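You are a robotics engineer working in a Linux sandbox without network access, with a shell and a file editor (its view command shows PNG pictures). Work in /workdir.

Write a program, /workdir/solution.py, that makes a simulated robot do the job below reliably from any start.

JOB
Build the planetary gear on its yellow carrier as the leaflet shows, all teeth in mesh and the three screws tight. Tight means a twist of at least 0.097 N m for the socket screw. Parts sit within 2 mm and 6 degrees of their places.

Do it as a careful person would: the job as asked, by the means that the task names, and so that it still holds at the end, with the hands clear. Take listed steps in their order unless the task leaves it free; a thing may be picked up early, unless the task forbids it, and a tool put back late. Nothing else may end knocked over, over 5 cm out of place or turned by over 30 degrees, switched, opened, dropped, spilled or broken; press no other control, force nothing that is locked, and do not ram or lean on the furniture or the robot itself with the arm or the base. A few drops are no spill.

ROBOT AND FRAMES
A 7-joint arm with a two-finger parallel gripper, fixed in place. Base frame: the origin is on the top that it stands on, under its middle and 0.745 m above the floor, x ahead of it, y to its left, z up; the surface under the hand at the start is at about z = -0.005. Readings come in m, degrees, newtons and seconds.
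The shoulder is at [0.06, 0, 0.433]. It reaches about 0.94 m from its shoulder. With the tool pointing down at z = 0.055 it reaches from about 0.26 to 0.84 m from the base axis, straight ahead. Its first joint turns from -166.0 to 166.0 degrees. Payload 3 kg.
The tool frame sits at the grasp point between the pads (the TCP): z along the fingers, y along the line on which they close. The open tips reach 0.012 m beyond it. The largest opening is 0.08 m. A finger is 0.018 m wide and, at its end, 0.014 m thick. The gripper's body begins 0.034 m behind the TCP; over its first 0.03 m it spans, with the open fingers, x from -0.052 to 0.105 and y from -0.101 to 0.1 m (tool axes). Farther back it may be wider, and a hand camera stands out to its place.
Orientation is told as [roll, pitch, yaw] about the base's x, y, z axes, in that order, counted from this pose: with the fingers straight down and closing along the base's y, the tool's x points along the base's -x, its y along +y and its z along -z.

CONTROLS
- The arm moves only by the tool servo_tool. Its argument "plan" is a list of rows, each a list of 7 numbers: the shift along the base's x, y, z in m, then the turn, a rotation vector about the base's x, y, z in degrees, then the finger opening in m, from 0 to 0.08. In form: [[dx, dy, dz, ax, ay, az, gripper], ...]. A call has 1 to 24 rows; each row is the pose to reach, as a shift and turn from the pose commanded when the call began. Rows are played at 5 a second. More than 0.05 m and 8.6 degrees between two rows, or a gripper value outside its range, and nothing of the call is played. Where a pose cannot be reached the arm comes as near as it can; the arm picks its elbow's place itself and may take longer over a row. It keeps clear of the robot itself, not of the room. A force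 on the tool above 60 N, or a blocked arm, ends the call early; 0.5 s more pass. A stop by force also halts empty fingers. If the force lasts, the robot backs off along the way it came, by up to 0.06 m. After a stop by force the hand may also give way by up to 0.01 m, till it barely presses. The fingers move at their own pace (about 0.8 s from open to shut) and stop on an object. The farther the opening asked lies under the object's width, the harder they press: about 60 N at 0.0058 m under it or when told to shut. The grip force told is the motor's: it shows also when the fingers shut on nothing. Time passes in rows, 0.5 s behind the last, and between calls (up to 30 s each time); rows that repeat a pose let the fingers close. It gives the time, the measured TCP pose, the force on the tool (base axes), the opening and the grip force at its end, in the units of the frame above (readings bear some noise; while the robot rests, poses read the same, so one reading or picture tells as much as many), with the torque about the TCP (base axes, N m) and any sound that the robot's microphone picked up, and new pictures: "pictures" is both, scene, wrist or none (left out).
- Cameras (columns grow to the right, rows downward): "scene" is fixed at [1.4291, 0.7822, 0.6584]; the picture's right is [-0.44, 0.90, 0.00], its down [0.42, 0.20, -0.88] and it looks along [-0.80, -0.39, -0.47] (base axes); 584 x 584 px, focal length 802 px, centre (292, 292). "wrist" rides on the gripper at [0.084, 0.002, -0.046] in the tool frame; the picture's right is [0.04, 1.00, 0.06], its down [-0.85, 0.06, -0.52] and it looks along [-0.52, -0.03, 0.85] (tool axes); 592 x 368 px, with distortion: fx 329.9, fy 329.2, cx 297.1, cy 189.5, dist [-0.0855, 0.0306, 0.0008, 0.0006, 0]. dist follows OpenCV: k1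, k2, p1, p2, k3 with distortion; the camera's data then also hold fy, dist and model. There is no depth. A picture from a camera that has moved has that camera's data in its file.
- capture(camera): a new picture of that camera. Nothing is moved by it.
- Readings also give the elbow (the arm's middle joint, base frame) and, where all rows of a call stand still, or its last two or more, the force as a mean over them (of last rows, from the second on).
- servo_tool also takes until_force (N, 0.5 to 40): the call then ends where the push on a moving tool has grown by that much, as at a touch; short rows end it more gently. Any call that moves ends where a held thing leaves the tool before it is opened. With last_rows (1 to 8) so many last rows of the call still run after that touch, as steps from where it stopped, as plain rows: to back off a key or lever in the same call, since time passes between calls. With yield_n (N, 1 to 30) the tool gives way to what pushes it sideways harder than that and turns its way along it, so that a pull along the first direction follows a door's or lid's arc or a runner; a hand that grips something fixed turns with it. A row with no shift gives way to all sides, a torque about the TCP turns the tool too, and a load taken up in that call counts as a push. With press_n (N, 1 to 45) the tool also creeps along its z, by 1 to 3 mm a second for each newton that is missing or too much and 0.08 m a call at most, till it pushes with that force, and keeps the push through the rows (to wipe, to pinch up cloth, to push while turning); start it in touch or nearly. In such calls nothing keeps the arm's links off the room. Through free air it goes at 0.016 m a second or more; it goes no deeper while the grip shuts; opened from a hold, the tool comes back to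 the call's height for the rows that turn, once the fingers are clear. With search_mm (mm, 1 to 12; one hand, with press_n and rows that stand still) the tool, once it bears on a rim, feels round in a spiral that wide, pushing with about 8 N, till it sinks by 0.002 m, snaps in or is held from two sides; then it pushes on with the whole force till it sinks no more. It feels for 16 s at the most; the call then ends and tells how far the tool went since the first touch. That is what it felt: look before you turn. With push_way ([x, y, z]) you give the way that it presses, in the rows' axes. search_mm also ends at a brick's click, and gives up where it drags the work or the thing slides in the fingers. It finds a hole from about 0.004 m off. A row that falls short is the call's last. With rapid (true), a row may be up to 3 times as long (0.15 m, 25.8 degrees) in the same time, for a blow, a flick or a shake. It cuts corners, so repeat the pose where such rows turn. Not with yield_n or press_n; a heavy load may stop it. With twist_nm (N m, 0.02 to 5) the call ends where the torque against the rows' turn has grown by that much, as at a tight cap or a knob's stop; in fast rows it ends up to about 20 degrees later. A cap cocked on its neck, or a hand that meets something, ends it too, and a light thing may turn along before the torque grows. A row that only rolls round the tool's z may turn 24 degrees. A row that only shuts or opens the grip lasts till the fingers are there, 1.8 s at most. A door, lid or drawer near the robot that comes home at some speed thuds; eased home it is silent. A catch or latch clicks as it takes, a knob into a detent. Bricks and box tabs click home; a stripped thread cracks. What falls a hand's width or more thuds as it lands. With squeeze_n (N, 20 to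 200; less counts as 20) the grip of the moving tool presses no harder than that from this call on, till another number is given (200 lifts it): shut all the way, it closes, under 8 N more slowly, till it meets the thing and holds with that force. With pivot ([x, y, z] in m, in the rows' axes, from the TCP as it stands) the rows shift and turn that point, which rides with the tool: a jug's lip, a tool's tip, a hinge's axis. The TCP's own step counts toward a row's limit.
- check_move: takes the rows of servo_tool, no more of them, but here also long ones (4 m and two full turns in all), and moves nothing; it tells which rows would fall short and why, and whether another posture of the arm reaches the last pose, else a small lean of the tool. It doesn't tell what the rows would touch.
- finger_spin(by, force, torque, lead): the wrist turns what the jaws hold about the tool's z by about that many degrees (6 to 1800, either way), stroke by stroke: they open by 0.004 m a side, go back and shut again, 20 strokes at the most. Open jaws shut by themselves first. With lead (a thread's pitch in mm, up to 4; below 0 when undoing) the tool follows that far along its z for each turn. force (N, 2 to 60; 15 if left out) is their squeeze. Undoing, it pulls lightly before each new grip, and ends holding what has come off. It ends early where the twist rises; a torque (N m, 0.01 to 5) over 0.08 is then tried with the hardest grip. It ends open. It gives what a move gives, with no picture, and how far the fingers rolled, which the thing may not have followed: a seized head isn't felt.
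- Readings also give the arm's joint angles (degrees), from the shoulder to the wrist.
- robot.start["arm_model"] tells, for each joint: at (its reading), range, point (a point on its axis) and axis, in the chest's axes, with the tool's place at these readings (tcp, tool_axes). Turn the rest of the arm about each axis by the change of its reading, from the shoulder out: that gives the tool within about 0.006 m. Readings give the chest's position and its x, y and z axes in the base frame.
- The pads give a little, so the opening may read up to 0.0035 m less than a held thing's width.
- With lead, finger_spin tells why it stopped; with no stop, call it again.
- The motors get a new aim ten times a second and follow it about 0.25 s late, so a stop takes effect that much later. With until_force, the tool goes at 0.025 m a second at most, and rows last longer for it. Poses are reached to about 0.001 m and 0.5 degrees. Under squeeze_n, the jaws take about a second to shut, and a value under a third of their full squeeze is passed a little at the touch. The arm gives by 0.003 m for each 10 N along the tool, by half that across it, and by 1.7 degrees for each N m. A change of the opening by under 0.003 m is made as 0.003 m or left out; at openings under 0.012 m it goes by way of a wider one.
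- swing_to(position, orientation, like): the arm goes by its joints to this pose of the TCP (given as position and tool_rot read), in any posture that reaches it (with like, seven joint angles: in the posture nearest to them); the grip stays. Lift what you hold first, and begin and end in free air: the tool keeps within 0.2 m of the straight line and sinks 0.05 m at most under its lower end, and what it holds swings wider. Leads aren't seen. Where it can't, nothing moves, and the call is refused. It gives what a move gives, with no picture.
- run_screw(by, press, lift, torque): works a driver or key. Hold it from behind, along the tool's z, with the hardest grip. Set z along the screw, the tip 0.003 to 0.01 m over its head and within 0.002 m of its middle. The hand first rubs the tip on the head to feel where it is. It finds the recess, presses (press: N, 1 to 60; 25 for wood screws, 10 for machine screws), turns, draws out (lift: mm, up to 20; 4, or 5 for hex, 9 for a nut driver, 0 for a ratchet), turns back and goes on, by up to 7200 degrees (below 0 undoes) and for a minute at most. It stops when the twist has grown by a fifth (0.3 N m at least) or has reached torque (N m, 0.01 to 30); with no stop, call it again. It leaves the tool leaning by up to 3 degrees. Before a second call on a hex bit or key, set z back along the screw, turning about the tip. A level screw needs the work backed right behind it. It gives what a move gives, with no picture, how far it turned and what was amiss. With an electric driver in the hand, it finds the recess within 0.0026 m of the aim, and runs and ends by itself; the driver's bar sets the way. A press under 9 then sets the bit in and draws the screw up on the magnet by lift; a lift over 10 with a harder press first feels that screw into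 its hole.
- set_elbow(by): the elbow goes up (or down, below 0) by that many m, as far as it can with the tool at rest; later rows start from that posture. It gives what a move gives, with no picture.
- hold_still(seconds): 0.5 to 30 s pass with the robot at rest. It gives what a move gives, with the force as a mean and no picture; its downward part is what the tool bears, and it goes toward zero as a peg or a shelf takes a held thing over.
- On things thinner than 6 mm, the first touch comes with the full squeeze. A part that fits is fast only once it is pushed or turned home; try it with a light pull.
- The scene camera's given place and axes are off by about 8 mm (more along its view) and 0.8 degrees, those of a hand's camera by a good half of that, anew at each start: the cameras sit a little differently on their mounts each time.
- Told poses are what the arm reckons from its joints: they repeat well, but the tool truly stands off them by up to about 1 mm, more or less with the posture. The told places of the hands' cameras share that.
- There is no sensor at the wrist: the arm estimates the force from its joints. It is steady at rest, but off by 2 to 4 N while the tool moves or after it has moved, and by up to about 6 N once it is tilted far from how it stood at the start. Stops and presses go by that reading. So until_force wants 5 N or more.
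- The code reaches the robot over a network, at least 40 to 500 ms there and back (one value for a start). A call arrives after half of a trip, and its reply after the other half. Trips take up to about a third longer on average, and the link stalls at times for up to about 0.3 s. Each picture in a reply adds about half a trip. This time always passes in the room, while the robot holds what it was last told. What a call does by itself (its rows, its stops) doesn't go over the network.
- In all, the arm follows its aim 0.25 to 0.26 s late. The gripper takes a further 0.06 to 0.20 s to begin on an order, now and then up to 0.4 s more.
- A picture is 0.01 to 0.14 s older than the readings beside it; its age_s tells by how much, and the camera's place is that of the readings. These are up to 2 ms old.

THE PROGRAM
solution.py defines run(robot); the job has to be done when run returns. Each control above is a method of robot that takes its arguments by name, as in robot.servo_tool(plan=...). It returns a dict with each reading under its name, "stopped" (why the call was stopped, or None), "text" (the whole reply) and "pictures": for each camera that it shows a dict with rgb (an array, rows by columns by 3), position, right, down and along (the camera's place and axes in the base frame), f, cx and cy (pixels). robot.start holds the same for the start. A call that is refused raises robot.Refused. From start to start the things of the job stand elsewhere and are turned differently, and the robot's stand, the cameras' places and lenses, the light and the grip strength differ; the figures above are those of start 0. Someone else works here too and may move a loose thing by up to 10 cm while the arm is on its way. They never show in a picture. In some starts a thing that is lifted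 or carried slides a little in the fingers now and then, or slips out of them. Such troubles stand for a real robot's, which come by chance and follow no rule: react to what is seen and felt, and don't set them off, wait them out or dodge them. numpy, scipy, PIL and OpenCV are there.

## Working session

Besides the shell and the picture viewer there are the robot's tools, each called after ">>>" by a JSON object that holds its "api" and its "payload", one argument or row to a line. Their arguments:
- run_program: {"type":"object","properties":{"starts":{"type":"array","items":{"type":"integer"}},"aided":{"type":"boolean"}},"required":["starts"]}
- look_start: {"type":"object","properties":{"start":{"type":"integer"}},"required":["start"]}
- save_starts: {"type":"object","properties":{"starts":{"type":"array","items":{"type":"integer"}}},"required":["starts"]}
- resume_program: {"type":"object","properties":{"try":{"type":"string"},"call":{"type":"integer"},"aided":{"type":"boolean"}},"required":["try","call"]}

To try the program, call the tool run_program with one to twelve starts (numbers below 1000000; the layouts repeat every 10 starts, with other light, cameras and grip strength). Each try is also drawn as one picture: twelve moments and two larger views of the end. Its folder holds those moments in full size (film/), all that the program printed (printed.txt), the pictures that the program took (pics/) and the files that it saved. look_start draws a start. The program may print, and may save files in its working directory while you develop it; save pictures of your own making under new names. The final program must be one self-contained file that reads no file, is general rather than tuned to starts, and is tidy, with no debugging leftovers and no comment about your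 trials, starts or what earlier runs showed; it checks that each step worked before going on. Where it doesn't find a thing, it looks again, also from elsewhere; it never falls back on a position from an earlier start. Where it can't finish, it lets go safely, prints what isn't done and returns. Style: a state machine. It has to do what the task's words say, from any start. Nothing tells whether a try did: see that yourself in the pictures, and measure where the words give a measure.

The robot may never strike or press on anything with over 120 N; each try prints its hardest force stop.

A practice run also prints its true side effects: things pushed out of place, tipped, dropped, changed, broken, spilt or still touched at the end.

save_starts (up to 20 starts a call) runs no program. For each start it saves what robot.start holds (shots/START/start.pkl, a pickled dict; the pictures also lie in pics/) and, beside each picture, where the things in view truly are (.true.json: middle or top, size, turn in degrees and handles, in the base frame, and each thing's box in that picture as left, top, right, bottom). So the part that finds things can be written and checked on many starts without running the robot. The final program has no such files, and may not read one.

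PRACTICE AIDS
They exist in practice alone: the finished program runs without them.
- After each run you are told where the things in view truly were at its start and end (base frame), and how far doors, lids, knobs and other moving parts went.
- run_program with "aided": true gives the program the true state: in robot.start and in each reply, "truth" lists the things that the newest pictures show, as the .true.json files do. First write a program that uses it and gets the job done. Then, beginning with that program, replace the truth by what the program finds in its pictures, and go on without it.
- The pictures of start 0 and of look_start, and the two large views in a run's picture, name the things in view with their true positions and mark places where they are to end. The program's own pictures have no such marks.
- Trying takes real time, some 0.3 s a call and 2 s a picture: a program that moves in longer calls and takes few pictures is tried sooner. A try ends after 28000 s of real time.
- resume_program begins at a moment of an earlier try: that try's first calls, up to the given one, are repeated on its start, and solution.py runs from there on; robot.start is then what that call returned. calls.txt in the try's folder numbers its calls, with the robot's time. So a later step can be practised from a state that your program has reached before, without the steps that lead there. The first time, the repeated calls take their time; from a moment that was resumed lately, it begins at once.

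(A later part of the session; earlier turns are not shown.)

```bash
cd /workdir && wc -l src/*.py && cat build.sh && cat src/a_head.py src/c_space.py
```

```text
  112 src/a_head.py
  136 src/b_view.py
  189 src/c_space.py
  140 src/d_carrier.py
  215 src/e_parts.py
   61 src/e_tleaf.py
  136 src/f_arm.py
  232 src/g_bench.py
  527 src/h_job.py
 1748 total
#!/bin/bash
# build.sh dev [extra files] | final
cd /workdir
if [ "$1" = final ]; then cat src/*.py | grep -v '^ *NOTE(\|^ *TRUE(' > solution.py
else shift; cat src/*.py "$@" dev/spy.py > solution.py; fi
python3 -c "import ast;ast.parse(open('solution.py').read())"; wc -l solution.py
"""Builds the planetary stage on its yellow carrier, in the order of the leaflet.

A pose is [x, y, z, yaw, pitch, roll] in metres and degrees in the base frame. Sizes of the
kit are nominal; they are multiplied by the scale that is measured on the carrier.
"""
from dataclasses import dataclass, field, replace

import cv2
import numpy as np
from scipy import ndimage
from scipy.optimize import least_squares
from scipy.spatial.transform import Rotation

MM = 0.001
UP = np.array([0.0, 0.0, 1.0])
BATCH = 8000  # points that are worked on at once

# The robot.
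SHOULDER = np.array([0.06, 0.0])
TOOL_DOWN = np.diag([-1.0, 1.0, -1.0])
TIP = 12 * MM
PAD_HALF = 8.5 * MM
WIDE_OPEN = 80 * MM
GIVE = 0.3 * MM  # along the tool, for each newton
FIRM_PUSH = 38
SURVEY_HEIGHT = 0.32  # the hand is clear of all that stands on the bench
SWING_HEIGHT = 0.36
BENCH_GUESS = -5 * MM

# The carrier; heights count from its face.
CARRIER_HEIGHT = 20 * MM
CARRIER_RADIUS = 76.5 * MM
BOLT_CIRCLE = 70 * MM
BOLT_HOLE = 3.1 * MM
PIN_CIRCLE = 34 * MM
PIN_RADIUS = 6 * MM
PIN_HEIGHT = 36 * MM

# What else stands on the bench.
LEAFLET_SIZE = np.array([0.40, 0.30, 0.14])
LEAFLET_SLOPE = 60.5
KEY_OFFSET, KEY_HEIGHT, KEY_HANDLE = 92, 110, (9, 30, 9)  # mm, from the middle screw
TALLEST_PART = 70 * MM

# Screwing; angles in degrees, twists in N m.
SCREW_HEAD = 6 * MM
SCREW_LEAD = 1 * MM
STROKE = 56
HARD_STROKE = 28
TIGHT = 0.11


class Trouble(Exception):
    """A step did not work."""


def heading(degrees):
    """Level unit vectors at these angles."""
    angle = np.radians(degrees)
    return np.stack([np.cos(angle), np.sin(angle), np.zeros_like(angle)], axis=-1)


def bearing(vector):
    return np.degrees(np.arctan2(vector[..., 1], vector[..., 0]))


def wrap(degrees, period=360.0):
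    return (degrees + period / 2) % period - period / 2


def apart(a, b):
    """Distance as seen from above."""
    return np.linalg.norm(np.asarray(a)[..., :2] - np.asarray(b)[..., :2], axis=-1)


def spokes(count):
    return heading(np.arange(count) * 360.0 / count)


def attitude(pose):
    return Rotation.from_euler("xyz", np.asarray(pose)[..., :2:-1], degrees=True)


def tool_axes(pose):
    """The tool's x, y and z as columns."""
    return attitude(pose).as_matrix() @ TOOL_DOWN


def shifted(pose, shift):
    moved = np.array(pose, dtype=float)
    moved[..., :3] += shift
    return moved


def at_height(pose, height):
    return shifted(pose, UP * (height - pose[2]))


def backed_off(poses, distance):
    return shifted(poses, -tool_axes(poses)[..., 2] * distance)


def swung(points, angles, axis):
    """Points turned about an upright axis."""
    return axis + Rotation.from_rotvec(np.multiply.outer(angles, UP), degrees=True).apply(points - axis)


def turned(pose, angles, axis=None):
    """The pose turned by each of the angles about an upright axis, or about its own."""
    poses = pose + np.outer(angles, [0, 0, 0, 1, 0, 0])
    poses[:, :3] = swung(pose[:3], angles, pose[:3] if axis is None else axis)
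    return poses


# ---------------------------------------------------------------------------- room to move

@dataclass
class Post:
    """An upright cylinder or tube that reaches down to the bench."""
    top: np.ndarray
    radius: float
    bore: float = -1.0

    def distance(self, points):
        out = np.hypot(points[..., 0] - self.top[0], points[..., 1] - self.top[1])
        side = np.maximum(out - self.radius, self.bore - out)
        over = points[..., 2] - self.top[2]
        return np.hypot(np.maximum(side, 0), np.maximum(over, 0)) + np.minimum(np.maximum(side, over), 0)


@dataclass
class Box:
    centre: np.ndarray
    half: tuple
    axes: np.ndarray = field(default_factory=lambda: np.eye(3))

    def distance(self, points):
        out = np.abs((points - self.centre) @ self.axes) - self.half
        return np.linalg.norm(np.maximum(out, 0), axis=-1) + np.minimum(out.max(axis=-1), 0)

    def lattice(self):
        ticks = np.array(np.meshgrid(*[np.linspace(-1, 1, 11)] * 3)).reshape(3, -1).T
        return self.centre + ticks * self.half @ self.axes.T


ROBOT_BODY = [
    Box(np.array([-0.01, 0.045, 0.088]), (0.16, 0.175, 0.015)),
    Post(np.array([0.0, 0.0, 0.08]), 0.125),
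    Post(np.array([*SHOULDER, 0.125]), 0.074),
    Post(np.array([*SHOULDER, 0.5]), 0.062),
    Box(np.array([*SHOULDER, 0.42]), (0.085, 0.085, 0.09)),
]


def prism(low, high, spacing):
    """Points on the skin of a body between two rectangles (x from, x to, y from, y to, z)."""
    low, high = np.array(low), np.array(high)
    sizes = (low[1] - low[0], low[3] - low[2], high[4] - low[4])
    u, v, w = np.meshgrid(*(np.linspace(0, 1, int(abs(size) / spacing) + 2) for size in sizes))
    skin = (u % 1 == 0) | (v % 1 == 0) | (w == 0)
    u, v, cut = u[skin], v[skin], low + w[skin][:, None] * (high - low)
    return np.column_stack([cut[:, 0] + u * (cut[:, 1] - cut[:, 0]),
                            cut[:, 2] + v * (cut[:, 3] - cut[:, 2]), cut[:, 4]]) * MM


def finger_points(opening, side, spare=0.0, spacing=4.5):
    pad = opening / 2 / MM
    return prism((-9 - spare, 9 + spare, pad - spare, pad + 14 + spare, 12 + spare),
                 (-9.3 - spare, 9.3 + spare, pad - spare, pad + 28 + spare, -34), spacing) * (1, side, 1)


class Body:
    """The arm's kinematics and the hand's shape."""

    def __init__(self, start):
        model = start["arm_model"]
        chest, axes = np.array(start["chest position"]), np.array(start["chest axes"])
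        self.rest = np.radians(model["at"])
        self.limits = np.radians(model["range"])
        self.joint_points = np.array(model["point"]) @ axes + chest
        self.joint_axes = np.array(model["axis"]) @ axes
        self.tcp = np.array(start["position"])
        self.tool = tool_axes(np.concatenate([self.tcp, start["tool_rot"][::-1]]))
        camera = View(start["pictures"]["wrist"])
        self.lens = (camera.place - self.tcp) @ self.tool
        self.lens_axes = self.tool.T @ camera.axes
        self.field = 0.95 * camera.middle / camera.focal
        housing = prism((-16, 16, -16, 16, 4), (-16, 16, -16, 16, -30), 8) @ self.lens_axes.T + self.lens
        self.hand = np.concatenate([
            prism((-21, 21, -102, 102, -34), (-32, 32, -103, 103, -110), 9),
            prism((-52, -20, -18, 18, -46), (-52, -20, -18, 18, -90), 9),
            prism((-48, 48, -90, 60, -110), (-52, 52, -60, 60, -250), 25),
            np.linspace((0.03, 0, -0.095), housing.mean(axis=0), 8), housing])

    def forward(self, joints):
        """Joint points, joint axes, TCP and tool axes for rows of joint angles."""
        turn, shift = np.tile(np.eye(3), (len(joints), 1, 1)), np.zeros((len(joints), 3))
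        points, axes = [], []
        for point, axis, angle in zip(self.joint_points, self.joint_axes, (joints - self.rest).T):
            points.append(turn @ point + shift)
            axes.append(turn @ axis)
            turn = turn @ Rotation.from_rotvec(angle[:, None] * axis).as_matrix()
            shift = points[-1] - turn @ point
        return np.stack(points, axis=1), np.stack(axes, axis=1), turn @ self.tcp + shift, turn @ self.tool

    def poses(self, joints):
        """The tool's poses for rows of joint angles in degrees."""
        _, _, tcp, tool = self.forward(np.radians(joints))
        return np.hstack([tcp, Rotation.from_matrix(tool @ TOOL_DOWN).as_euler("xyz", degrees=True)[:, ::-1]])

    def elbow_lean(self, joints):
        """How far the elbow stands beside the upright plane through shoulder and wrist."""
        points = self.forward(np.radians([joints]))[0][0]
        return abs((points[3, :2] - SHOULDER) @ heading(bearing(points[5, :2] - SHOULDER) + 90)[:2])

    def solve(self, poses):
        """Joint angles (degrees) with the elbow up for rows of poses, and which of them are reached."""
        azimuth = bearing(poses[:, :2] - SHOULDER)
        joints = np.tile([0.0, 25, 0, 120, 0, 35, 0], (len(poses), 1))
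        joints[:, 0], joints[:, 6] = azimuth, azimuth - poses[:, 3]
        joints, wanted = np.radians(joints), tool_axes(poses)
        low, high = self.limits[:, 0] + 0.03, self.limits[:, 1] - 0.03
        low[3] = np.radians(33)
        ease = np.array([1, 1, 0.5, 1, 1, 1, 1])
        for _ in range(25):
            points, axes, tcp, tool = self.forward(joints)
            twist = Rotation.from_matrix(wanted @ tool.transpose(0, 2, 1)).as_rotvec()
            miss = np.hstack([poses[:, :3] - tcp, 0.3 * twist])
            slopes = np.concatenate([np.cross(axes, tcp[:, None] - points), 0.3 * axes], axis=2) * ease[:, None]
            pull = np.linalg.solve(slopes.transpose(0, 2, 1) @ slopes + 2e-4 * np.eye(6), miss[..., None])
            change = (slopes @ pull)[..., 0] * ease
            change /= np.maximum(1, np.abs(change).max(axis=1, keepdims=True) / 0.35)
            joints = np.clip(joints + change, low, high)
        return np.degrees(joints), np.linalg.norm(miss, axis=1) < 0.5 * MM

    def strain(self, poses, obstacles):
        """How awkward each pose is for the arm; infinite if it is out of reach or a link would touch."""
        joints, reached = self.solve(poses)
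        points = self.forward(np.radians(joints))[0]
        forearm = np.linspace(points[:, 3], points[:, 5], 6, axis=1)
        for obstacle in obstacles:
            reached &= obstacle.distance(forearm).min(axis=1) > 0.055
        limits = np.degrees(self.limits)
        margin = np.minimum(joints - limits[:, 0], limits[:, 1] - joints)
        cost = (np.maximum(0, 1 - margin / 20) ** 2).sum(axis=1) + (joints[:, 2] / 60) ** 2
        cost += np.maximum(0, (55 - joints[:, 3]) / 20) ** 2 + (joints[:, 4] / 120) ** 2
        return np.where(reached, cost, np.inf)

    def clearance(self, poses, opening, obstacles, load=None, enough=0.03):
        """The least gap between the obstacles and the hand (with a load in tool axes) at each pose."""
        groups = [(finger_points(opening, 1), 0), (finger_points(opening, -1), 0), (self.hand, 2 * MM)]
        if load is not None:
            groups.append((load, 0))
        axes = tool_axes(poses).transpose(0, 2, 1)
        gaps = np.full(len(poses), enough)
        for skin, spare in groups:
            for patch in np.array_split(skin, len(skin) // 150 + 1):
                middle = patch.mean(axis=0)
                size = np.linalg.norm(patch - middle, axis=1).max() + spare
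                middles = middle @ axes + poses[:, :3]
                for obstacle in obstacles:
                    near = np.flatnonzero((obstacle.distance(middles) - size < gaps) & (gaps > -2 * MM))
                    if len(near):
                        points = patch @ axes[near] + poses[near, None, :3]
                        gaps[near] = np.minimum(gaps[near], obstacle.distance(points).min(axis=1) - spare)
        return gaps

    def sees(self, points, poses):
        """Whether all the points are in the picture, above the fingers, at each pose."""
        local = ((points - poses[:, None, :3]) @ tool_axes(poses) - self.lens) @ self.lens_axes
        place = local[..., :2] / local[..., 2:] / self.field
        return np.all((np.abs(place).max(axis=-1) < 1) & (place[..., 1] < 0.65), axis=1)

    def with_lens_at(self, place, poses):
        """The poses shifted so that the hand's camera is at that place."""
        return shifted(poses, place - poses[..., :3] - tool_axes(poses) @ self.lens)

    def aimed_at(self, point, distance, poses):
        """The poses shifted so that the point lies in the middle of the picture."""
        return self.with_lens_at(point - tool_axes(poses) @ self.lens_axes[:, 2] * distance, poses)


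def poses_at(point, yaws, pitches):
    """All these attitudes at one point, with the yaw in the range of the wrist."""
    middle = bearing(point[:2] - SHOULDER) + 45
    return np.array([[*point, middle + wrap(yaw - middle), pitch, 0.0] for pitch in pitches for yaw in yaws])


def line(start, goal):
    return np.linspace(start, goal, int(np.linalg.norm(goal[:3] - start[:3]) / 0.015) + 2)


def arc(start, goal, height):
    """Poses from one to another: up to a height, round the robot's column, and down."""
    ends = np.array([start, goal])
    count = int(max(apart(start, goal) / 0.015, np.abs(goal[3:] - start[3:]).max() / 8)) + 2
    level = np.linspace(start, goal, count)
    radii = np.linspace(*apart(ends, SHOULDER), count)
    level[:, :2] = SHOULDER + heading(np.linspace(*bearing(ends[:, :2] - SHOULDER), count))[:, :2] * radii[:, None]
    level[:, 2] = np.maximum(level[:, 2], height)
    return np.vstack([line(start, level[0]), level[1:], line(level[-1], goal)])
```

```bash
cd /workdir && cat src/f_arm.py src/g_bench.py
```

```text
# ---------------------------------------------------------------------------- the arm

class Arm:
    """Moves the tool through absolute poses and keeps track of the pose that is commanded."""

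    def __init__(self, robot):
        self.robot = robot
        self.reading = robot.start
        joints = robot.start["joint angles"]
        self.pose = np.array([0, 0, 0, joints[0] + joints[2] - joints[4] - joints[6], 0, 0])
        self.pose = self.measured
        self.opening = min(robot.start["opening"], WIDE_OPEN)

    @property
    def measured(self):
        roll, pitch, yaw = self.reading["tool_rot"]
        return np.array([*self.reading["position"], self.pose[3] + wrap(yaw - self.pose[3]), pitch, roll])

    @property
    def joints(self):
        return np.array(self.reading["joint angles"])

    @property
    def width(self):
        return self.reading["opening"]

    @property
    def jolted(self):
        """Whether the last call was stopped by the force limit, after which the hand gives way."""
        return "passed its limit" in (self.reading["stopped"] or "")

    def rows(self, poses, openings):
        turns = (attitude(poses) * attitude(self.pose).inv()).as_rotvec(degrees=True)
        return np.column_stack([poses[:, :3] - self.pose[:3], turns, np.broadcast_to(openings, len(poses))]).tolist()

    def play(self, poses, openings=None, **options):
        """Plays one row for each pose; tells why the call ended early, if it did."""
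        way = np.vstack([self.pose, poses])
        rows = self.rows(way[1:], self.opening if openings is None else openings)
        self.reading = self.robot.servo_tool(plan=rows, **options)
        self.pose, self.opening = way[-1], rows[-1][6]
        stopped, short = self.reading["stopped"], self.reading.get("out of reach, approached as far as the arm can")
        if stopped or short or "press_n" in options:
            way = np.linspace(way[:-1], way[1:], 50, axis=1).reshape(-1, 6)
            off = way - self.measured
            off[:, 3:] = wrap(off[:, 3:]) * MM
            self.pose = way[np.linalg.norm(off, axis=1).argmin()]
            if "row's line" not in (stopped or ""):
                self.pose = self.measured
        if short:
            raise Trouble("a pose is out of reach")
        return stopped

    def play_all(self, poses, **options):
        for batch in np.array_split(poses, (len(poses) - 1) // 24 + 1):
            stopped = self.play(batch, **options)
            if stopped:
                return stopped
        return None

    def paced(self, way, speed):
        """One pose for each row of a move that starts and ends gently."""
        way = np.vstack([self.pose, way])
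        turns = np.degrees((attitude(way[1:]) * attitude(way[:-1]).inv()).magnitude())
        lengths = np.linalg.norm(np.diff(way[:, :3], axis=0), axis=1)
        clock = np.append(0, np.cumsum(np.maximum(lengths / (0.2 * speed), turns / 8.2) + 1e-6))
        pace = np.ones(int(np.ceil(clock[-1] + 0.9)))
        pace[[0, -1]] = 0.55
        ticks = np.append(np.cumsum(pace) / pace.sum(), 1) * clock[-1]
        return np.column_stack([np.interp(ticks, clock, column) for column in way.T])

    def recentre(self, trust):
        """The commanded pose is not told and drifts; this draws it toward the pose that is measured."""
        self.pose = self.pose + trust * (self.measured - self.pose)

    def go(self, way, speed=0.2):
        """A move through free air."""
        for leg in (way, way[-1:]):
            stopped = self.play_all(self.paced(leg, speed))
            if stopped:
                raise Trouble(f"a move ended early ({stopped})")
            off = self.measured - self.pose
            if np.linalg.norm(off[:3]) < 1.3 * MM and np.abs(off[3:]).max() < 0.8:
                self.recentre(0.3)
                return
            NOTE("sync", off * [1000, 1000, 1000, 1, 1, 1])
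            self.pose = self.measured
        if np.linalg.norm(off[:3]) > 4 * MM:
            raise Trouble("a move fell short")

    def probe(self, poses, force=7):
        """Goes through poses until the tool touches something; tells whether it did."""
        return bool(self.play_all(poses, until_force=force))

    def feel(self, goal, force=7):
        """Probes along a straight line, very slowly toward its end."""
        length = max(np.linalg.norm(goal[:3] - self.pose[:3]), MM)
        left = np.append(np.arange(0, 12, 1.5), np.arange(12, 300, 3.2)) * MM
        return self.probe(goal + np.outer(left[left < length][::-1] / length, self.pose - goal), force)

    def push(self, goal):
        """Pushes firmly down toward a pose; the arm gives, so it aims deeper."""
        self.probe(np.linspace(self.pose, shifted(goal, -UP * (GIVE * FIRM_PUSH + 5 * MM)), 24), FIRM_PUSH)

    def jaws(self, opening):
        self.play([self.pose] * 3, opening)

    def shut(self, squeeze):
        self.play([self.pose] * 6, 0, squeeze_n=squeeze)

    def reaches(self, way):
        """Asks the robot whether it could go through these poses."""
        way = way[np.unique(np.linspace(0, len(way) - 1, 24).round().astype(int))]
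        return not self.robot.check_move(plan=self.rows(way, self.opening)).get("would fall short")

    def raise_elbow(self):
        """The elbow creeps sideways from move to move, toward whatever stands beside the robot."""
        self.reading = self.robot.set_elbow(by=0.3)
        if self.reading["stopped"]:
            self.pose = self.measured
            raise Trouble("the elbow was stopped")

    def swing(self, goal, joints):
        """Goes by the joints into the posture nearest to these angles; tells whether the robot did."""
        turn = [goal[5], goal[4], wrap(goal[3])]
        try:
            self.reading = self.robot.swing_to(position=goal[:3].tolist(), orientation=turn, like=joints.tolist())
        except self.robot.Refused:
            return False
        self.pose = goal
        if self.reading["stopped"]:
            self.pose = self.measured
            raise Trouble("a swing was stopped")
        return True


# ---------------------------------------------------------------------------- the work place

@dataclass(frozen=True)
class Hold:
    """How the hand stands to an upright part that it grips."""
    pitch: float
    twist: float  # the tool's yaw less the bearing of a tooth

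    def poses(self, part, floor=-np.inf):
        """The poses that hold the part so, one for each tooth, with the tips above a floor."""
        count = part.kind.teeth[0] or 60
        poses = poses_at(part.top, part.turn + self.twist + np.arange(count) * 360 / count, [self.pitch])
        lean = np.radians(self.pitch)
        tips = max(part.top[2] - part.kind.grip[1] * part.unit, floor)
        poses[:, 2] = tips + TIP * np.cos(lean) + PAD_HALF * abs(np.sin(lean))
        by_corner = self.pitch > 15
        poses[:, :3] += heading(poses[:, 3]) * (TIP * np.sin(lean) - PAD_HALF * np.cos(lean) * by_corner)
        if part.kind is RING:
            poses[:, :3] += heading(poses[:, 3] - self.twist) * (RING.radius - RING.grip[0] / 2) * part.unit
        return poses


class Bench:
    """What is known of the work place, and the ways to move and to look in it."""

    def __init__(self, robot):
        self.robot = robot
        self.arm = Arm(robot)
        self.body = Body(robot.start)
        self.mount = np.zeros(6)
        self.cast = np.zeros(3, dtype=np.float32)
        self.carrier = None
        self.leaflet = None
        self.key = []
        self.loose = []
        self.mistaken = []  # parts that were not there at a close look
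        self.bare = []  # spots on the bench from which a part was taken
        self.fitted = []  # (kind, number of its pin)
        self.load = None  # the outline of the part in the hand, in tool axes

    @property
    def unit(self):
        return self.carrier.scale * MM

    def seat(self, kind, number):
        """The part as it is to sit. Teeth mesh if every planet points a tooth away from the sun."""
        foot = self.carrier.centre if kind.central else self.carrier.pins()[number]
        turn = self.carrier.turn + 120 * number + (180 / RING.teeth[0] if kind is RING else 0)
        return Part(kind, foot + UP * (kind.seat + kind.height) * self.unit, self.unit, turn)

    def wanted(self, kind):
        return [number for number in range(kind.count) if (kind, number) not in self.fitted]

    def next_kind(self):
        return next((kind for kind in ORDER if self.wanted(kind)), None)

    def tall_things(self):
        return self.key + [self.leaflet] * bool(self.leaflet)

    def obstacles(self, without=None):
        things = ROBOT_BODY + self.tall_things()
        if self.carrier:
            centre, scale = self.carrier.centre, self.carrier.scale
            things += [Post(np.append(centre[:2], self.carrier.bench), 2.0), Post(centre, CARRIER_RADIUS * scale)]
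            things += [Post(pin + UP * PIN_HEIGHT * scale, PIN_RADIUS * scale) for pin in self.carrier.pins()]
            parts = [self.seat(*place) for place in self.fitted] + self.loose
            things += [post for part in parts if part is not without for post in part.shape()]
        return things

    def strain(self, poses):
        return self.body.strain(poses, self.tall_things())

    def gaps(self, poses):
        return self.body.clearance(poses, self.arm.width, self.obstacles(), self.load)

    def easiest(self, poses, cost, margin=0.012):
        """The pose with the least cost and strain among those that are free, or None."""
        cost = cost + self.strain(poses) + np.abs(poses[:, 3] - self.arm.pose[3]) / 300
        cost[self.gaps(poses) < margin] = np.inf
        return poses[cost.argmin()] if np.isfinite(cost.min()) else None

    def free_way(self, goal):
        """The lowest way to a pose that keeps clear of everything and that the arm can follow, or None."""
        start = self.arm.pose
        lowest = min(start[2], goal[2])
        if self.carrier and apart(start, goal) > 0.06:
            hang = TIP if self.load is None else max(TIP, -(self.load @ tool_axes(start)[2]).min())
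            lowest = max(lowest, self.carrier.bench + TALLEST_PART + hang + 0.01)
        for height in np.arange(lowest, max(start[2], goal[2], SURVEY_HEIGHT) + 0.08, 0.02):
            way = arc(start, goal, height)
            gaps = self.gaps(way)
            needs = [gaps[end] + 0.15 * apart(way, way[end]) - 1.5 * MM for end in (0, -1)]
            if np.all(gaps >= np.minimum(np.minimum(*needs), 0.02)) and self.arm.reaches(way):
                return way
        return None

    def leads_away(self, way, margin):
        """Whether a way keeps that far from things, or at least as far as where it begins."""
        gaps = self.gaps(way)
        return gaps.min() >= min(gaps[0] - 1.5 * MM, margin)

    def rise(self, height, speed):
        """Lifts the hand toward a height, as far as the arm reaches and the way is free."""
        start = self.arm.pose
        for top in np.arange(height, start[2], -0.025):
            way = line(start, at_height(start, top))
            if (self.gaps(way[:1])[0] < MM or self.leads_away(way, 3 * MM)) and self.arm.reaches(way):
                self.arm.go(way, speed)
                return

    def swing_toward(self, goal):
        """Brings the arm into an easy posture high over the bench; tells whether it could."""
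        self.rise(SWING_HEIGHT, 0.15)
        azimuth = bearing(self.arm.pose[:2] - SHOULDER)
        outward = np.append(SHOULDER, SWING_HEIGHT) + 0.45 * heading(azimuth)
        poses = np.vstack([at_height(goal, max(goal[2], SWING_HEIGHT)),
                           poses_at(outward, [self.arm.pose[3], azimuth, azimuth + 90], [0])])
        for pose, joints, reached in zip(poses, *self.body.solve(poses)):
            way = self.body.poses(np.linspace(self.arm.joints, joints, 40))
            NOTE("swing", self.arm.joints, joints, reached, self.gaps(way)[0], self.gaps(way).min())
            if reached and self.leads_away(way, 0.02) and self.arm.swing(pose, joints):
                return True
        return False

    def travel(self, goal):
        """Goes to a pose. The arm changes its posture where it has to, and after its wrist has flipped."""
        far = apart(self.arm.pose, goal) > 0.12
        if far and abs(self.arm.joints[4]) > 120:
            self.swing_toward(goal)
        if self.body.elbow_lean(self.arm.joints) > (0.08 if far else 0.16):
            NOTE("elbow", self.body.elbow_lean(self.arm.joints), self.arm.joints)
            self.arm.raise_elbow()
            NOTE("elbow2", self.body.elbow_lean(self.arm.joints), self.arm.joints, (self.arm.measured - self.arm.pose) * [1000, 1000, 1000, 1, 1, 1])
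        for swings_left in (2, 1, 0):
            way = self.free_way(goal)
            if way is not None:
                self.arm.go(way, 0.22 if self.load is None else 0.16)
                return
            if not (swings_left and self.swing_toward(goal)):
                raise Trouble("no free way is found")

    def snap(self):
        """A picture from the hand, without the fingers and the leaflet."""
        view = View(self.robot.capture(camera="wrist")["pictures"]["wrist"])
        self.correct(view)
        pose = self.arm.measured
        for side in (1, -1):
            view.blank(finger_points(self.arm.width, side, 1.5) @ tool_axes(pose).T + pose[:3])
        return view

    def correct(self, view):
        view.remount(self.mount)
        view.cast = self.cast
        if self.leaflet:
            view.blank(self.leaflet.lattice())
            view.blank(ROBOT_BODY[0].lattice())

    def look_down_at(self, spot, distance, lowest=-np.inf):
        """A picture of a spot from as steeply above as the arm allows, or None."""
        poses = self.body.aimed_at(spot, distance, poses_at(spot, range(0, 360, 15), range(0, 61, 10)))
        slant = np.degrees(np.arccos(-(tool_axes(poses) @ self.body.lens_axes[:, 2])[:, 2]))
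        pose = self.easiest(poses, (slant / 20) ** 2 + np.where(poses[:, 2] < lowest, np.inf, 0), 0.025)
        if pose is None:
            return None
        self.travel(pose)
        return self.snap()

    def overview(self, turn, distance):
        """Pictures from high up, of the carrier and all round it."""
        centre = self.carrier.centre
        spots = centre + heading(bearing(centre[:2] - SHOULDER) + turn + 60 * np.arange(6)) * distance
        views = [self.look_down_at(spot, 0.42, SURVEY_HEIGHT) for spot in spots]
        return [view for view in views if view]

    def on_carrier(self, point):
        return apart(point, self.carrier.centre) < CARRIER_RADIUS * self.carrier.scale

    def sightings(self, views, kind, feet):
        """Likely tops of such parts where they are laid out or at these heights, as (score, point), the best first."""
        carrier, found = self.carrier, []
        for foot in {kind.foot, *feet}:
            high = foot * MM >= CARRIER_HEIGHT
            if not high or kind is self.next_kind():
                level = np.append(carrier.centre[:2], carrier.bench + foot * MM + kind.height * self.unit)
                trust = 1 if foot == kind.foot else 0.6 if high else 0.9
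                found += [(trust * score, top) for score, top in search(views, kind, self.unit, level, 0.55)
                          if self.on_carrier(top) == high]
        return sorted(found, key=lambda peak: -peak[0])

    def take_stock(self, views, feet=()):
        """Finds the parts that are still to be fitted; tells whether all are there."""
        unit = self.unit
        self.loose = [part for part in self.loose if self.on_carrier(part.top) and part not in self.mistaken]
        for kind in (RING, KEEPER, PLANET, BUTTON, COLLAR, SCREW, BEARING, WASHER, SUN):
            count = len(self.wanted(kind)) - sum(part.kind is kind for part in self.loose)
            seated = [self.seat(*place) for place in self.fitted if place[0] is kind]
            for score, top in self.sightings(views, kind, feet) if count else ():
                others = self.loose + seated + [part for part in self.mistaken if part.kind is kind and score < 0.6]
                taken = self.key + [Post(part.top, part.kind.radius * unit) for part in others]
                ground = np.append(top[:2], self.carrier.bench)
                if count and all(thing.distance(ground) > 0.3 * kind.radius * unit for thing in taken):
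                    NOTE("stock", kind.name, top, round(score, 2))
                    self.loose.append(Part(kind, top, unit, doubt=(5 if feet else 2) * MM))
                    count -= 1
        return len(self.loose) == sum(len(self.wanted(kind)) for kind in ORDER)

    def sight_carrier(self, view, reach):
        """Takes the carrier's place from a picture; tells whether it shows there."""
        before, found = self.carrier, locate_carrier(view, self.carrier, reach)
        NOTE("carrier", reach, 0, found and ((found.centre - before.centre) / MM, found.turn - before.turn))
        if found:
            if apart(found.centre, before.centre) > 6 * MM or abs(found.turn - before.turn) > 4:
                found = with_pins_seen([view], found, covered=not self.wanted(KEEPER))
            self.carrier = replace(found, centre=at_height(found.centre, before.centre[2]))
        return bool(found)

    def look_at_carrier(self, pose):
        """Finds the carrier anew, if it can be with the hand turned as in that pose."""
        stands = ((34, 0.205, 0), (34, 0.205, 0.08), (34, 0.205, -0.08), (24, 0.22, 0), (30, 0.31, 0))
        for slant, distance, side in stands:
            lean = np.radians(slant - pose[4])
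            lens = distance * (UP * np.cos(lean) - heading(pose[3]) * np.sin(lean)) + side * heading(pose[3] + 90)
            stand = self.easiest(self.body.with_lens_at(self.carrier.centre + lens, pose[None]), 0)
            if stand is not None:
                self.travel(stand)
                if self.sight_carrier(self.snap(), 0.02):
                    return
        view = self.look_down_at(self.carrier.centre, 0.24)
        if not (view and self.sight_carrier(view, 0.02)):
            raise Trouble("the carrier is not where it was")
```

```bash
cd /workdir && sed -n 1,330p src/h_job.py
```

```text
# ---------------------------------------------------------------------------- the job

def stirred(pose, reach, part):
    """Poses that press a little below this one while they circle, and rock the teeth of a part that has some."""
    phase = np.arange(1, 25) / 24
    size = reach * np.interp(phase, (0, 0.6, 0.85, 1), (0.4, 1, 1, 0))
    count, radius, _ = part.kind.teeth
    angles = np.degrees(size / (radius * part.unit)) * np.sin(4 * np.pi * phase) if count else 0 * phase
    shifts = heading(1080 * phase) * size[:, None] - np.outer(0.6 + 1.6 * phase, UP * MM)
    return shifted(turned(pose, angles, part.top), shifts)


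class Job:
    """The states of the job. Each does one step, checks it and returns the next state."""

    def __init__(self, robot):
        self.robot = robot
        self.bench = Bench(robot)
        self.arm, self.body = self.bench.arm, self.bench.body
        self.home = self.arm.pose[:3]
        self.views = []
        self.calibrated = False
        self.kind = self.number = self.part = None  # what is being fitted, and on which pin
        self.hold = self.pick = self.put = None  # how it is held, and the poses that take and seat it
        self.rise = 0.0  # how far above its seat the fingers have to let go
        self.proud = np.inf  # how far the head of the screw stands off the keeper
        self.done = set()  # what is fitted and has passed its check
        self.felt = []  # how much higher than seen these parts were felt to be
        self.setbacks = 0  # since the last step that worked
        self.shunned = []  # the yaws of the hand at these setbacks

    # ---- getting to know the bench

    def find_carrier(self):
        bench = self.bench
        spots = [spot for picture in self.robot.start["pictures"].values() for spot in spot_carrier(View(picture))]
        spots = [spot for _, spot in sorted(spots, key=lambda peak: -peak[0])]
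        spots += list(at_height(self.home, BENCH_GUESS + CARRIER_HEIGHT) + spokes(6) * 0.2)
        bench.rise(SURVEY_HEIGHT, 0.1)
        for spot in spots:
            view = bench.look_down_at(spot, 0.405, SURVEY_HEIGHT)
            for _, centre in spot_carrier(view) if view else ():
                found = find_bolt_circle(view, Carrier(centre), 0.03)
                if found:
                    bench.carrier = found[0]
                    self.views = [view] + bench.overview(30, 0.3)
                    bench.leaflet = bench.leaflet or find_leaflet(self.views, bench.carrier)
                    return self.calibrate_camera
        raise Trouble("the carrier is not found")

    def calibrate_camera(self):
        bench, views = self.bench, []
        centre = bench.carrier.centre
        stands = ((-80, 0, 0.22), (0, 0, 0.19), (0, 35, 0.2), (0, 15, 0.3),
                  (90, 0, 0.2), (180, 0, 0.2), (180, 20, 0.2), (90, 30, 0.2))
        for yaw, pitch, distance in stands:
            yaws = bearing(centre[:2] - SHOULDER) + yaw + np.array([0, -20, 20])
            poses = self.body.aimed_at(centre, distance, poses_at(centre, yaws, [pitch, pitch - 10, pitch + 10]))
            pose = bench.easiest(poses, np.array([0, 1, 1, 1, 2, 2, 1, 2, 2]) / 2, 0.029)
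            if pose is not None:
                bench.travel(pose)
                views.append(bench.snap())
        bench.mount, bench.carrier = calibrate(views, bench.carrier)
        bench.cast = colour_cast(views, bench.carrier)
        NOTE("calibrated", bench.mount, bench.carrier, bench.cast)
        rough, bench.leaflet = bench.leaflet, None
        for view in self.views:
            bench.correct(view)
        bench.leaflet = find_leaflet(self.views, bench.carrier) or rough
        for view in self.views:
            bench.correct(view)
        self.calibrated = True
        return self.find_parts

    def find_parts(self):
        bench, close = self.bench, []
        views, self.views = self.views, []
        for turn, distance, feet in ((30, 0.3, ()), (0, 0.36, (0,)), (15, 0.16, (0, 9, 22, 44))):
            if feet or not views:
                views += bench.overview(turn, distance)
            feet = (0, 9) if self.setbacks else feet
            bench.take_stock(views, feet)
            for part in sorted(bench.loose, key=lambda part: apart(part.top, self.arm.pose)):
                if all(apart(part.top, spot) > 0.075 for spot in close):
                    near = [other.top for other in bench.loose if apart(other.top, part.top) < 0.09]
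                    close.append(np.mean(near, axis=0))
                    view = bench.look_down_at(close[-1], 0.27, bench.carrier.bench + 0.17)
                    views += [view] * bool(view)
            complete = bench.take_stock(views, feet)
            screws = np.array([part.top for part in bench.loose if part.kind is SCREW])
            if len(screws) == 3 and apart(screws, screws.mean(axis=0)).max() < 0.045:
                bench.key = find_key(views, bench.carrier, screws)
            NOTE("key", bench.key, "leaflet", bench.leaflet)
            if complete:
                break
        return self.choose_part

    # ---- planning

    def opening(self, spare):
        return self.kind.grip[0] * self.bench.unit + 2 * spare

    def raised(self, poses):
        """Where the part is off its peg or out of its hole."""
        return shifted(poses, UP * (22 if self.kind is SCREW else 16) * MM)

    def viewing(self, poses):
        """Where the camera has the part in view on the way to these grips."""
        poses = backed_off(poses, 0.055 + 1.2 * self.kind.radius * MM)
        poses[..., 2] = np.maximum(poses[..., 2], self.bench.carrier.bench + TALLEST_PART + TIP)
        return poses

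    def above_work(self, pose):
        """The pose lifted until the part is over all that is built, even if it has slid down in the fingers."""
        bench, centre = self.bench, self.bench.carrier.centre
        highest = max(post.top[2] for post in bench.obstacles()
                      if isinstance(post, Post) and apart(post.top, centre) < BOLT_CIRCLE)
        hang = (self.kind.grip[1] - self.kind.seat) * bench.unit
        return at_height(pose, self.put[2] + highest - centre[2] + hang + 8 * MM)

    def second_stand(self, front):
        """A pose with the hand turned alike that sees the part from another side, as steeply as can be."""
        part = self.part
        sight = front[:3] + tool_axes(front) @ self.body.lens - part.top
        distance = np.linalg.norm(sight)
        slant, side, far = np.reshape(np.meshgrid(range(5, 50, 5), range(0, 360, 30), (0.85, 1.1, 1.4)), (3, -1, 1))
        ways = heading(front[3] + side[:, 0]) * np.sin(np.radians(slant)) + UP * np.cos(np.radians(slant))
        poses = self.body.with_lens_at(part.top + ways * far * distance, np.tile(front, (len(ways), 1)))
        useful = self.body.sees(part.top + spokes(8) * (part.kind.radius + 7) * part.unit, poses)
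        useful &= ways @ sight / distance < np.cos(np.radians(20))
        stand = self.bench.easiest(poses, np.where(useful, ((slant / 20) ** 2 + 2 * far)[:, 0], np.inf), 0.01)
        return backed_off(front, 0.05) if stand is None else stand

    def plan_grasp(self, part):
        """The best way to take the part and to put it in, as (cost, hold, pose)."""
        bench, kind = self.bench, part.kind
        obstacles, opening = bench.obstacles(without=part), self.opening(3.5 * MM)
        twists = {PLANET: (90, -90), RING: (90, -90), KEEPER: range(0, 120, 15)}.get(kind, (0,))
        best = (np.inf, None, None)
        for pitch in (0, 6, -6, 12, -12, 24, 32, 38, 44, 50, 56):
            lean = abs(pitch) / 15
            for twist in twists if lean < best[0] else ():
                hold = Hold(pitch, twist)
                poses = hold.poses(part, bench.carrier.bench + 0.8 * MM)
                stands = (shifted(poses, UP * 2 * MM), self.raised(poses), self.viewing(poses))
                gaps = np.min([self.body.clearance(stand, opening, obstacles) for stand in stands], axis=0)
                cost = lean + np.maximum(bench.strain(poses), bench.strain(stands[2]))
                cost += np.abs(poses[:, 3] - self.arm.pose[3]) / 300
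                cost += (np.abs(wrap(poses[:, 3:4] - self.shunned)) < 30).sum(axis=1)
                cost += np.where(gaps > 1.5 * MM, 5 * MM / np.maximum(gaps, MM), np.inf)
                if cost.min() < best[0]:
                    cost += self.plan_fitting(part, hold)[0]
                    best = min(best, (cost.min(), hold, poses[cost.argmin()]), key=lambda plan: plan[0])
        return best

    def plan_fitting(self, part, hold):
        """The best pose to let go of the part in its seat, as (cost, pose, how far above the seat)."""
        bench, obstacles = self.bench, self.bench.obstacles(without=part)
        seated = hold.poses(bench.seat(part.kind, self.number))
        strain = bench.strain(seated) + np.abs(seated[:, 3] - self.arm.pose[3]) / 300
        best = (np.inf, None, None)
        for penalty, rise in enumerate(np.array([0, 4, 7, 10, 13] if part.kind is RING else [0, 1, 2]) * MM):
            poses = shifted(seated, UP * rise)
            gaps, sides = (self.body.clearance(shifted(poses, UP * lift), self.opening(2 * MM), obstacles)
                           for lift in (0, 5 * MM))
            cost = strain + penalty / 2 + np.where(gaps > 0.4 * MM, 3 * MM / np.maximum(sides, MM / 2), np.inf)
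            best = min(best, (cost.min(), poses[cost.argmin()], rise), key=lambda plan: plan[0])
        return best

    def seated_pose(self, yaw):
        """The pose near that yaw that has the part, as it was gripped, in its seat."""
        seat, count = self.bench.seat(self.kind, self.number), self.kind.teeth[0]
        turn = yaw - self.pick[3]
        if count:
            turn += wrap(seat.turn - self.part.turn - turn, 360 / count)
        return shifted(turned(self.pick, [turn], self.part.top)[0], seat.top - self.part.top)

    def holds(self):
        return self.bench.load is not None and -3.6 * MM < self.arm.width - self.opening(0) < 1.5 * MM

    def shortfall(self):
        """How much lower the part in the hand has to go."""
        return self.arm.measured[2] - self.put[2] - self.rise

    def may_be_home(self):
        """Whether the part has left the fingers, or is in its seat if it has slid down in them."""
        return self.shortfall() < max(2 * MM, self.kind.grip[1] * self.bench.unit - self.rise) or not self.holds()

    def sticks(self, height):
        """Whether a part that high above its seat has gone on part of the way and may be pushed the rest."""
        way = max(self.kind.entry - self.kind.seat - 6, 5) * self.bench.unit
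        return self.kind not in (RING, SCREW) and 2 * MM < height < way

    # ---- one part after the other

    def choose_part(self):
        bench = self.bench
        for kind, number in bench.fitted:
            if (kind, number) not in self.done:
                self.kind, self.number = kind, number
                return self.reach_screw if kind is SCREW else self.check_seat
        self.kind = bench.next_kind()
        if self.kind is None:
            return self.stand_clear
        self.number = bench.wanted(self.kind)[0]
        parts = [part for part in bench.loose if part.kind is self.kind]
        NOTE("=====", self.kind.name, self.number)
        if not parts:
            bench.mistaken.clear()
            raise Trouble(f"no {self.kind.name} is found")
        in_the_way = [part for part in parts if bench.on_carrier(part.top)]
        plans = [(*self.plan_grasp(part), part) for part in in_the_way or parts]
        cost, self.hold, self.pick, self.part = min(plans, key=lambda plan: plan[0])
        NOTE("plan", cost, self.hold, self.pick)
        if not np.isfinite(cost):
            raise Trouble(f"no way to grip a {self.kind.name} is found")
        return self.look_at_part

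    def look_at_part(self):
        bench, part = self.bench, self.part
        front = self.viewing(self.pick)
        views = []
        for pose in (self.second_stand(front), front):
            bench.travel(pose)
            views.append(bench.snap())
        found = measure(views, part, 7 * MM)
        if not found:
            bench.mistaken.append(part)
            raise Trouble(f"the {part.kind.name} is not where it was")
        part.top, part.turn = found.top, found.turn
        seen_from = self.pick
        cost, self.hold, self.pick = self.plan_grasp(part)
        NOTE("replan", cost, self.hold, self.pick)
        if not np.isfinite(cost):
            raise Trouble(f"no way to grip the {part.kind.name} is found")
        return self.grasp if np.abs(self.pick - seen_from)[3:].max() < 31 else self.look_at_part

    def grasp(self):
        arm, bench, part = self.arm, self.bench, self.part
        arm.opening = self.opening(3.5 * MM)
        arm.go([self.viewing(self.pick)], 0.1)
        over = shifted(self.pick, UP * (part.kind.grip[1] + 5) * MM)
        if not arm.reaches(np.vstack([line(arm.pose, over), line(over, self.pick)])):
            raise Trouble(f"the arm does not reach the {part.kind.name}")
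        if arm.feel(over) or arm.feel(self.pick) and arm.measured[2] > self.pick[2] + 1.5 * MM:
            raise Trouble(f"the hand met something at the {part.kind.name}")
        arm.shut(200 if part.kind is RING else 40)
        NOTE("grasped", arm.width / bench.unit, (arm.measured - self.pick) * [1000, 1000, 1000, 1, 1, 1])
        axes = tool_axes(arm.measured)
        part.top = part.top + axes[:, 1] * ((arm.measured - self.pick)[:3] @ axes[:, 1])
        self.pick = arm.measured
        rim = part.top + spokes(12) * part.kind.radius * part.unit - self.pick[:3]
        bench.load = np.vstack([rim, rim - UP * (part.kind.height + part.kind.grip[1]) * part.unit]) @ axes
        if not self.holds():
            raise Trouble(f"the {part.kind.name} is not in the fingers")
        bench.loose.remove(part)
        if not part.kind.foot:
            bench.bare.append(at_height(part.top, bench.carrier.bench))
        clear = shifted(self.viewing(arm.pose), UP * 0.01)
        arm.go([self.raised(arm.pose)], 0.03)
        arm.go([clear], 0.1)
        return self.carry

    def carry(self):
        cost, self.put, self.rise = self.plan_fitting(self.part, self.hold)
        NOTE("fitting", cost, self.put, self.rise)
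        if not np.isfinite(cost):
            raise Trouble(f"no way to fit the {self.kind.name} is found")
        self.bench.look_at_carrier(self.put)
        self.put = self.seated_pose(self.put[3])
        self.bench.travel(self.above_work(self.put))
        if not self.holds():
            raise Trouble(f"the {self.kind.name} has slipped out")
        return self.insert

    def insert(self):
        """Lowers the part, stirring it lightly wherever it meets the work."""
        arm, kind, seat = self.arm, self.kind, self.bench.seat(self.kind, self.number)
        entry = shifted(self.put, UP * (kind.entry - kind.seat) * seat.unit)
        bottom = shifted(self.put, UP * (self.rise - 1.5 * MM))
        if not arm.feel(shifted(entry, UP * 4 * MM)):
            arm.recentre(0.7)
            if not arm.feel(shifted(entry, -UP * 2.5 * MM)):
                arm.feel(bottom, 12)
        NOTE("inserted", True, (arm.measured - self.put) * [1000, 1000, 1000, 1, 1, 1])
        reaches = [1.3 * MM, 1.3 * MM, 2 * MM, 2.7 * MM]
        while reaches and self.shortfall() > 2 * MM and self.holds():
            height = arm.measured[2]
            arm.play(stirred(at_height(self.put, height), reaches[0], seat))
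            if arm.measured[2] < height - 1.2 * MM and self.shortfall() > 0:
                arm.feel(bottom, 12)
            if arm.measured[2] > height - 3 * MM:
                reaches.pop(0)
            NOTE("inserted", True, (arm.measured - self.put) * [1000, 1000, 1000, 1, 1, 1])
        if self.holds() and self.sticks(self.shortfall()):
            return self.push_home
        if self.may_be_home():
            return self.release
        raise Trouble(f"the {kind.name} does not go in")

    def push_home(self):
        self.arm.push(self.put)
        NOTE("pushed", (self.arm.measured - self.put) * [1000, 1000, 1000, 1, 1, 1])
        return self.release

    def release(self):
        arm, bench = self.arm, self.bench
        arm.jaws(self.opening(2 * MM))
        bench.load = None
        bench.fitted.append((self.kind, self.number))
        arm.go([self.above_work(arm.pose)], 0.06)
        arm.opening = WIDE_OPEN
        return self.choose_part

    def upright_over(self, point, turn):
        """The easier of the two upright poses that have the tips on a point, closing across that bearing."""
        poses = poses_at(point + UP * TIP, [turn, turn + 180], [0])
        cost = np.max([self.bench.strain(poses + (0, 0, 0, side * STROKE / 2, 0, 0)) for side in (-1, 0, 1)], axis=0)
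        cost += np.abs(poses[:, 3] - self.arm.pose[3]) / 300
        if not np.isfinite(cost.min()):
            raise Trouble("the work is out of reach")
        return poses[cost.argmin()]

    def touch(self, pose, opening, doubt):
        """Comes down to a pose, pushing home what sticks; tells how far above it the finger tips bear."""
        arm, over = self.arm, shifted(pose, UP * (doubt + 10 * MM))
        arm.jaws(opening)
        self.bench.travel(over)
```

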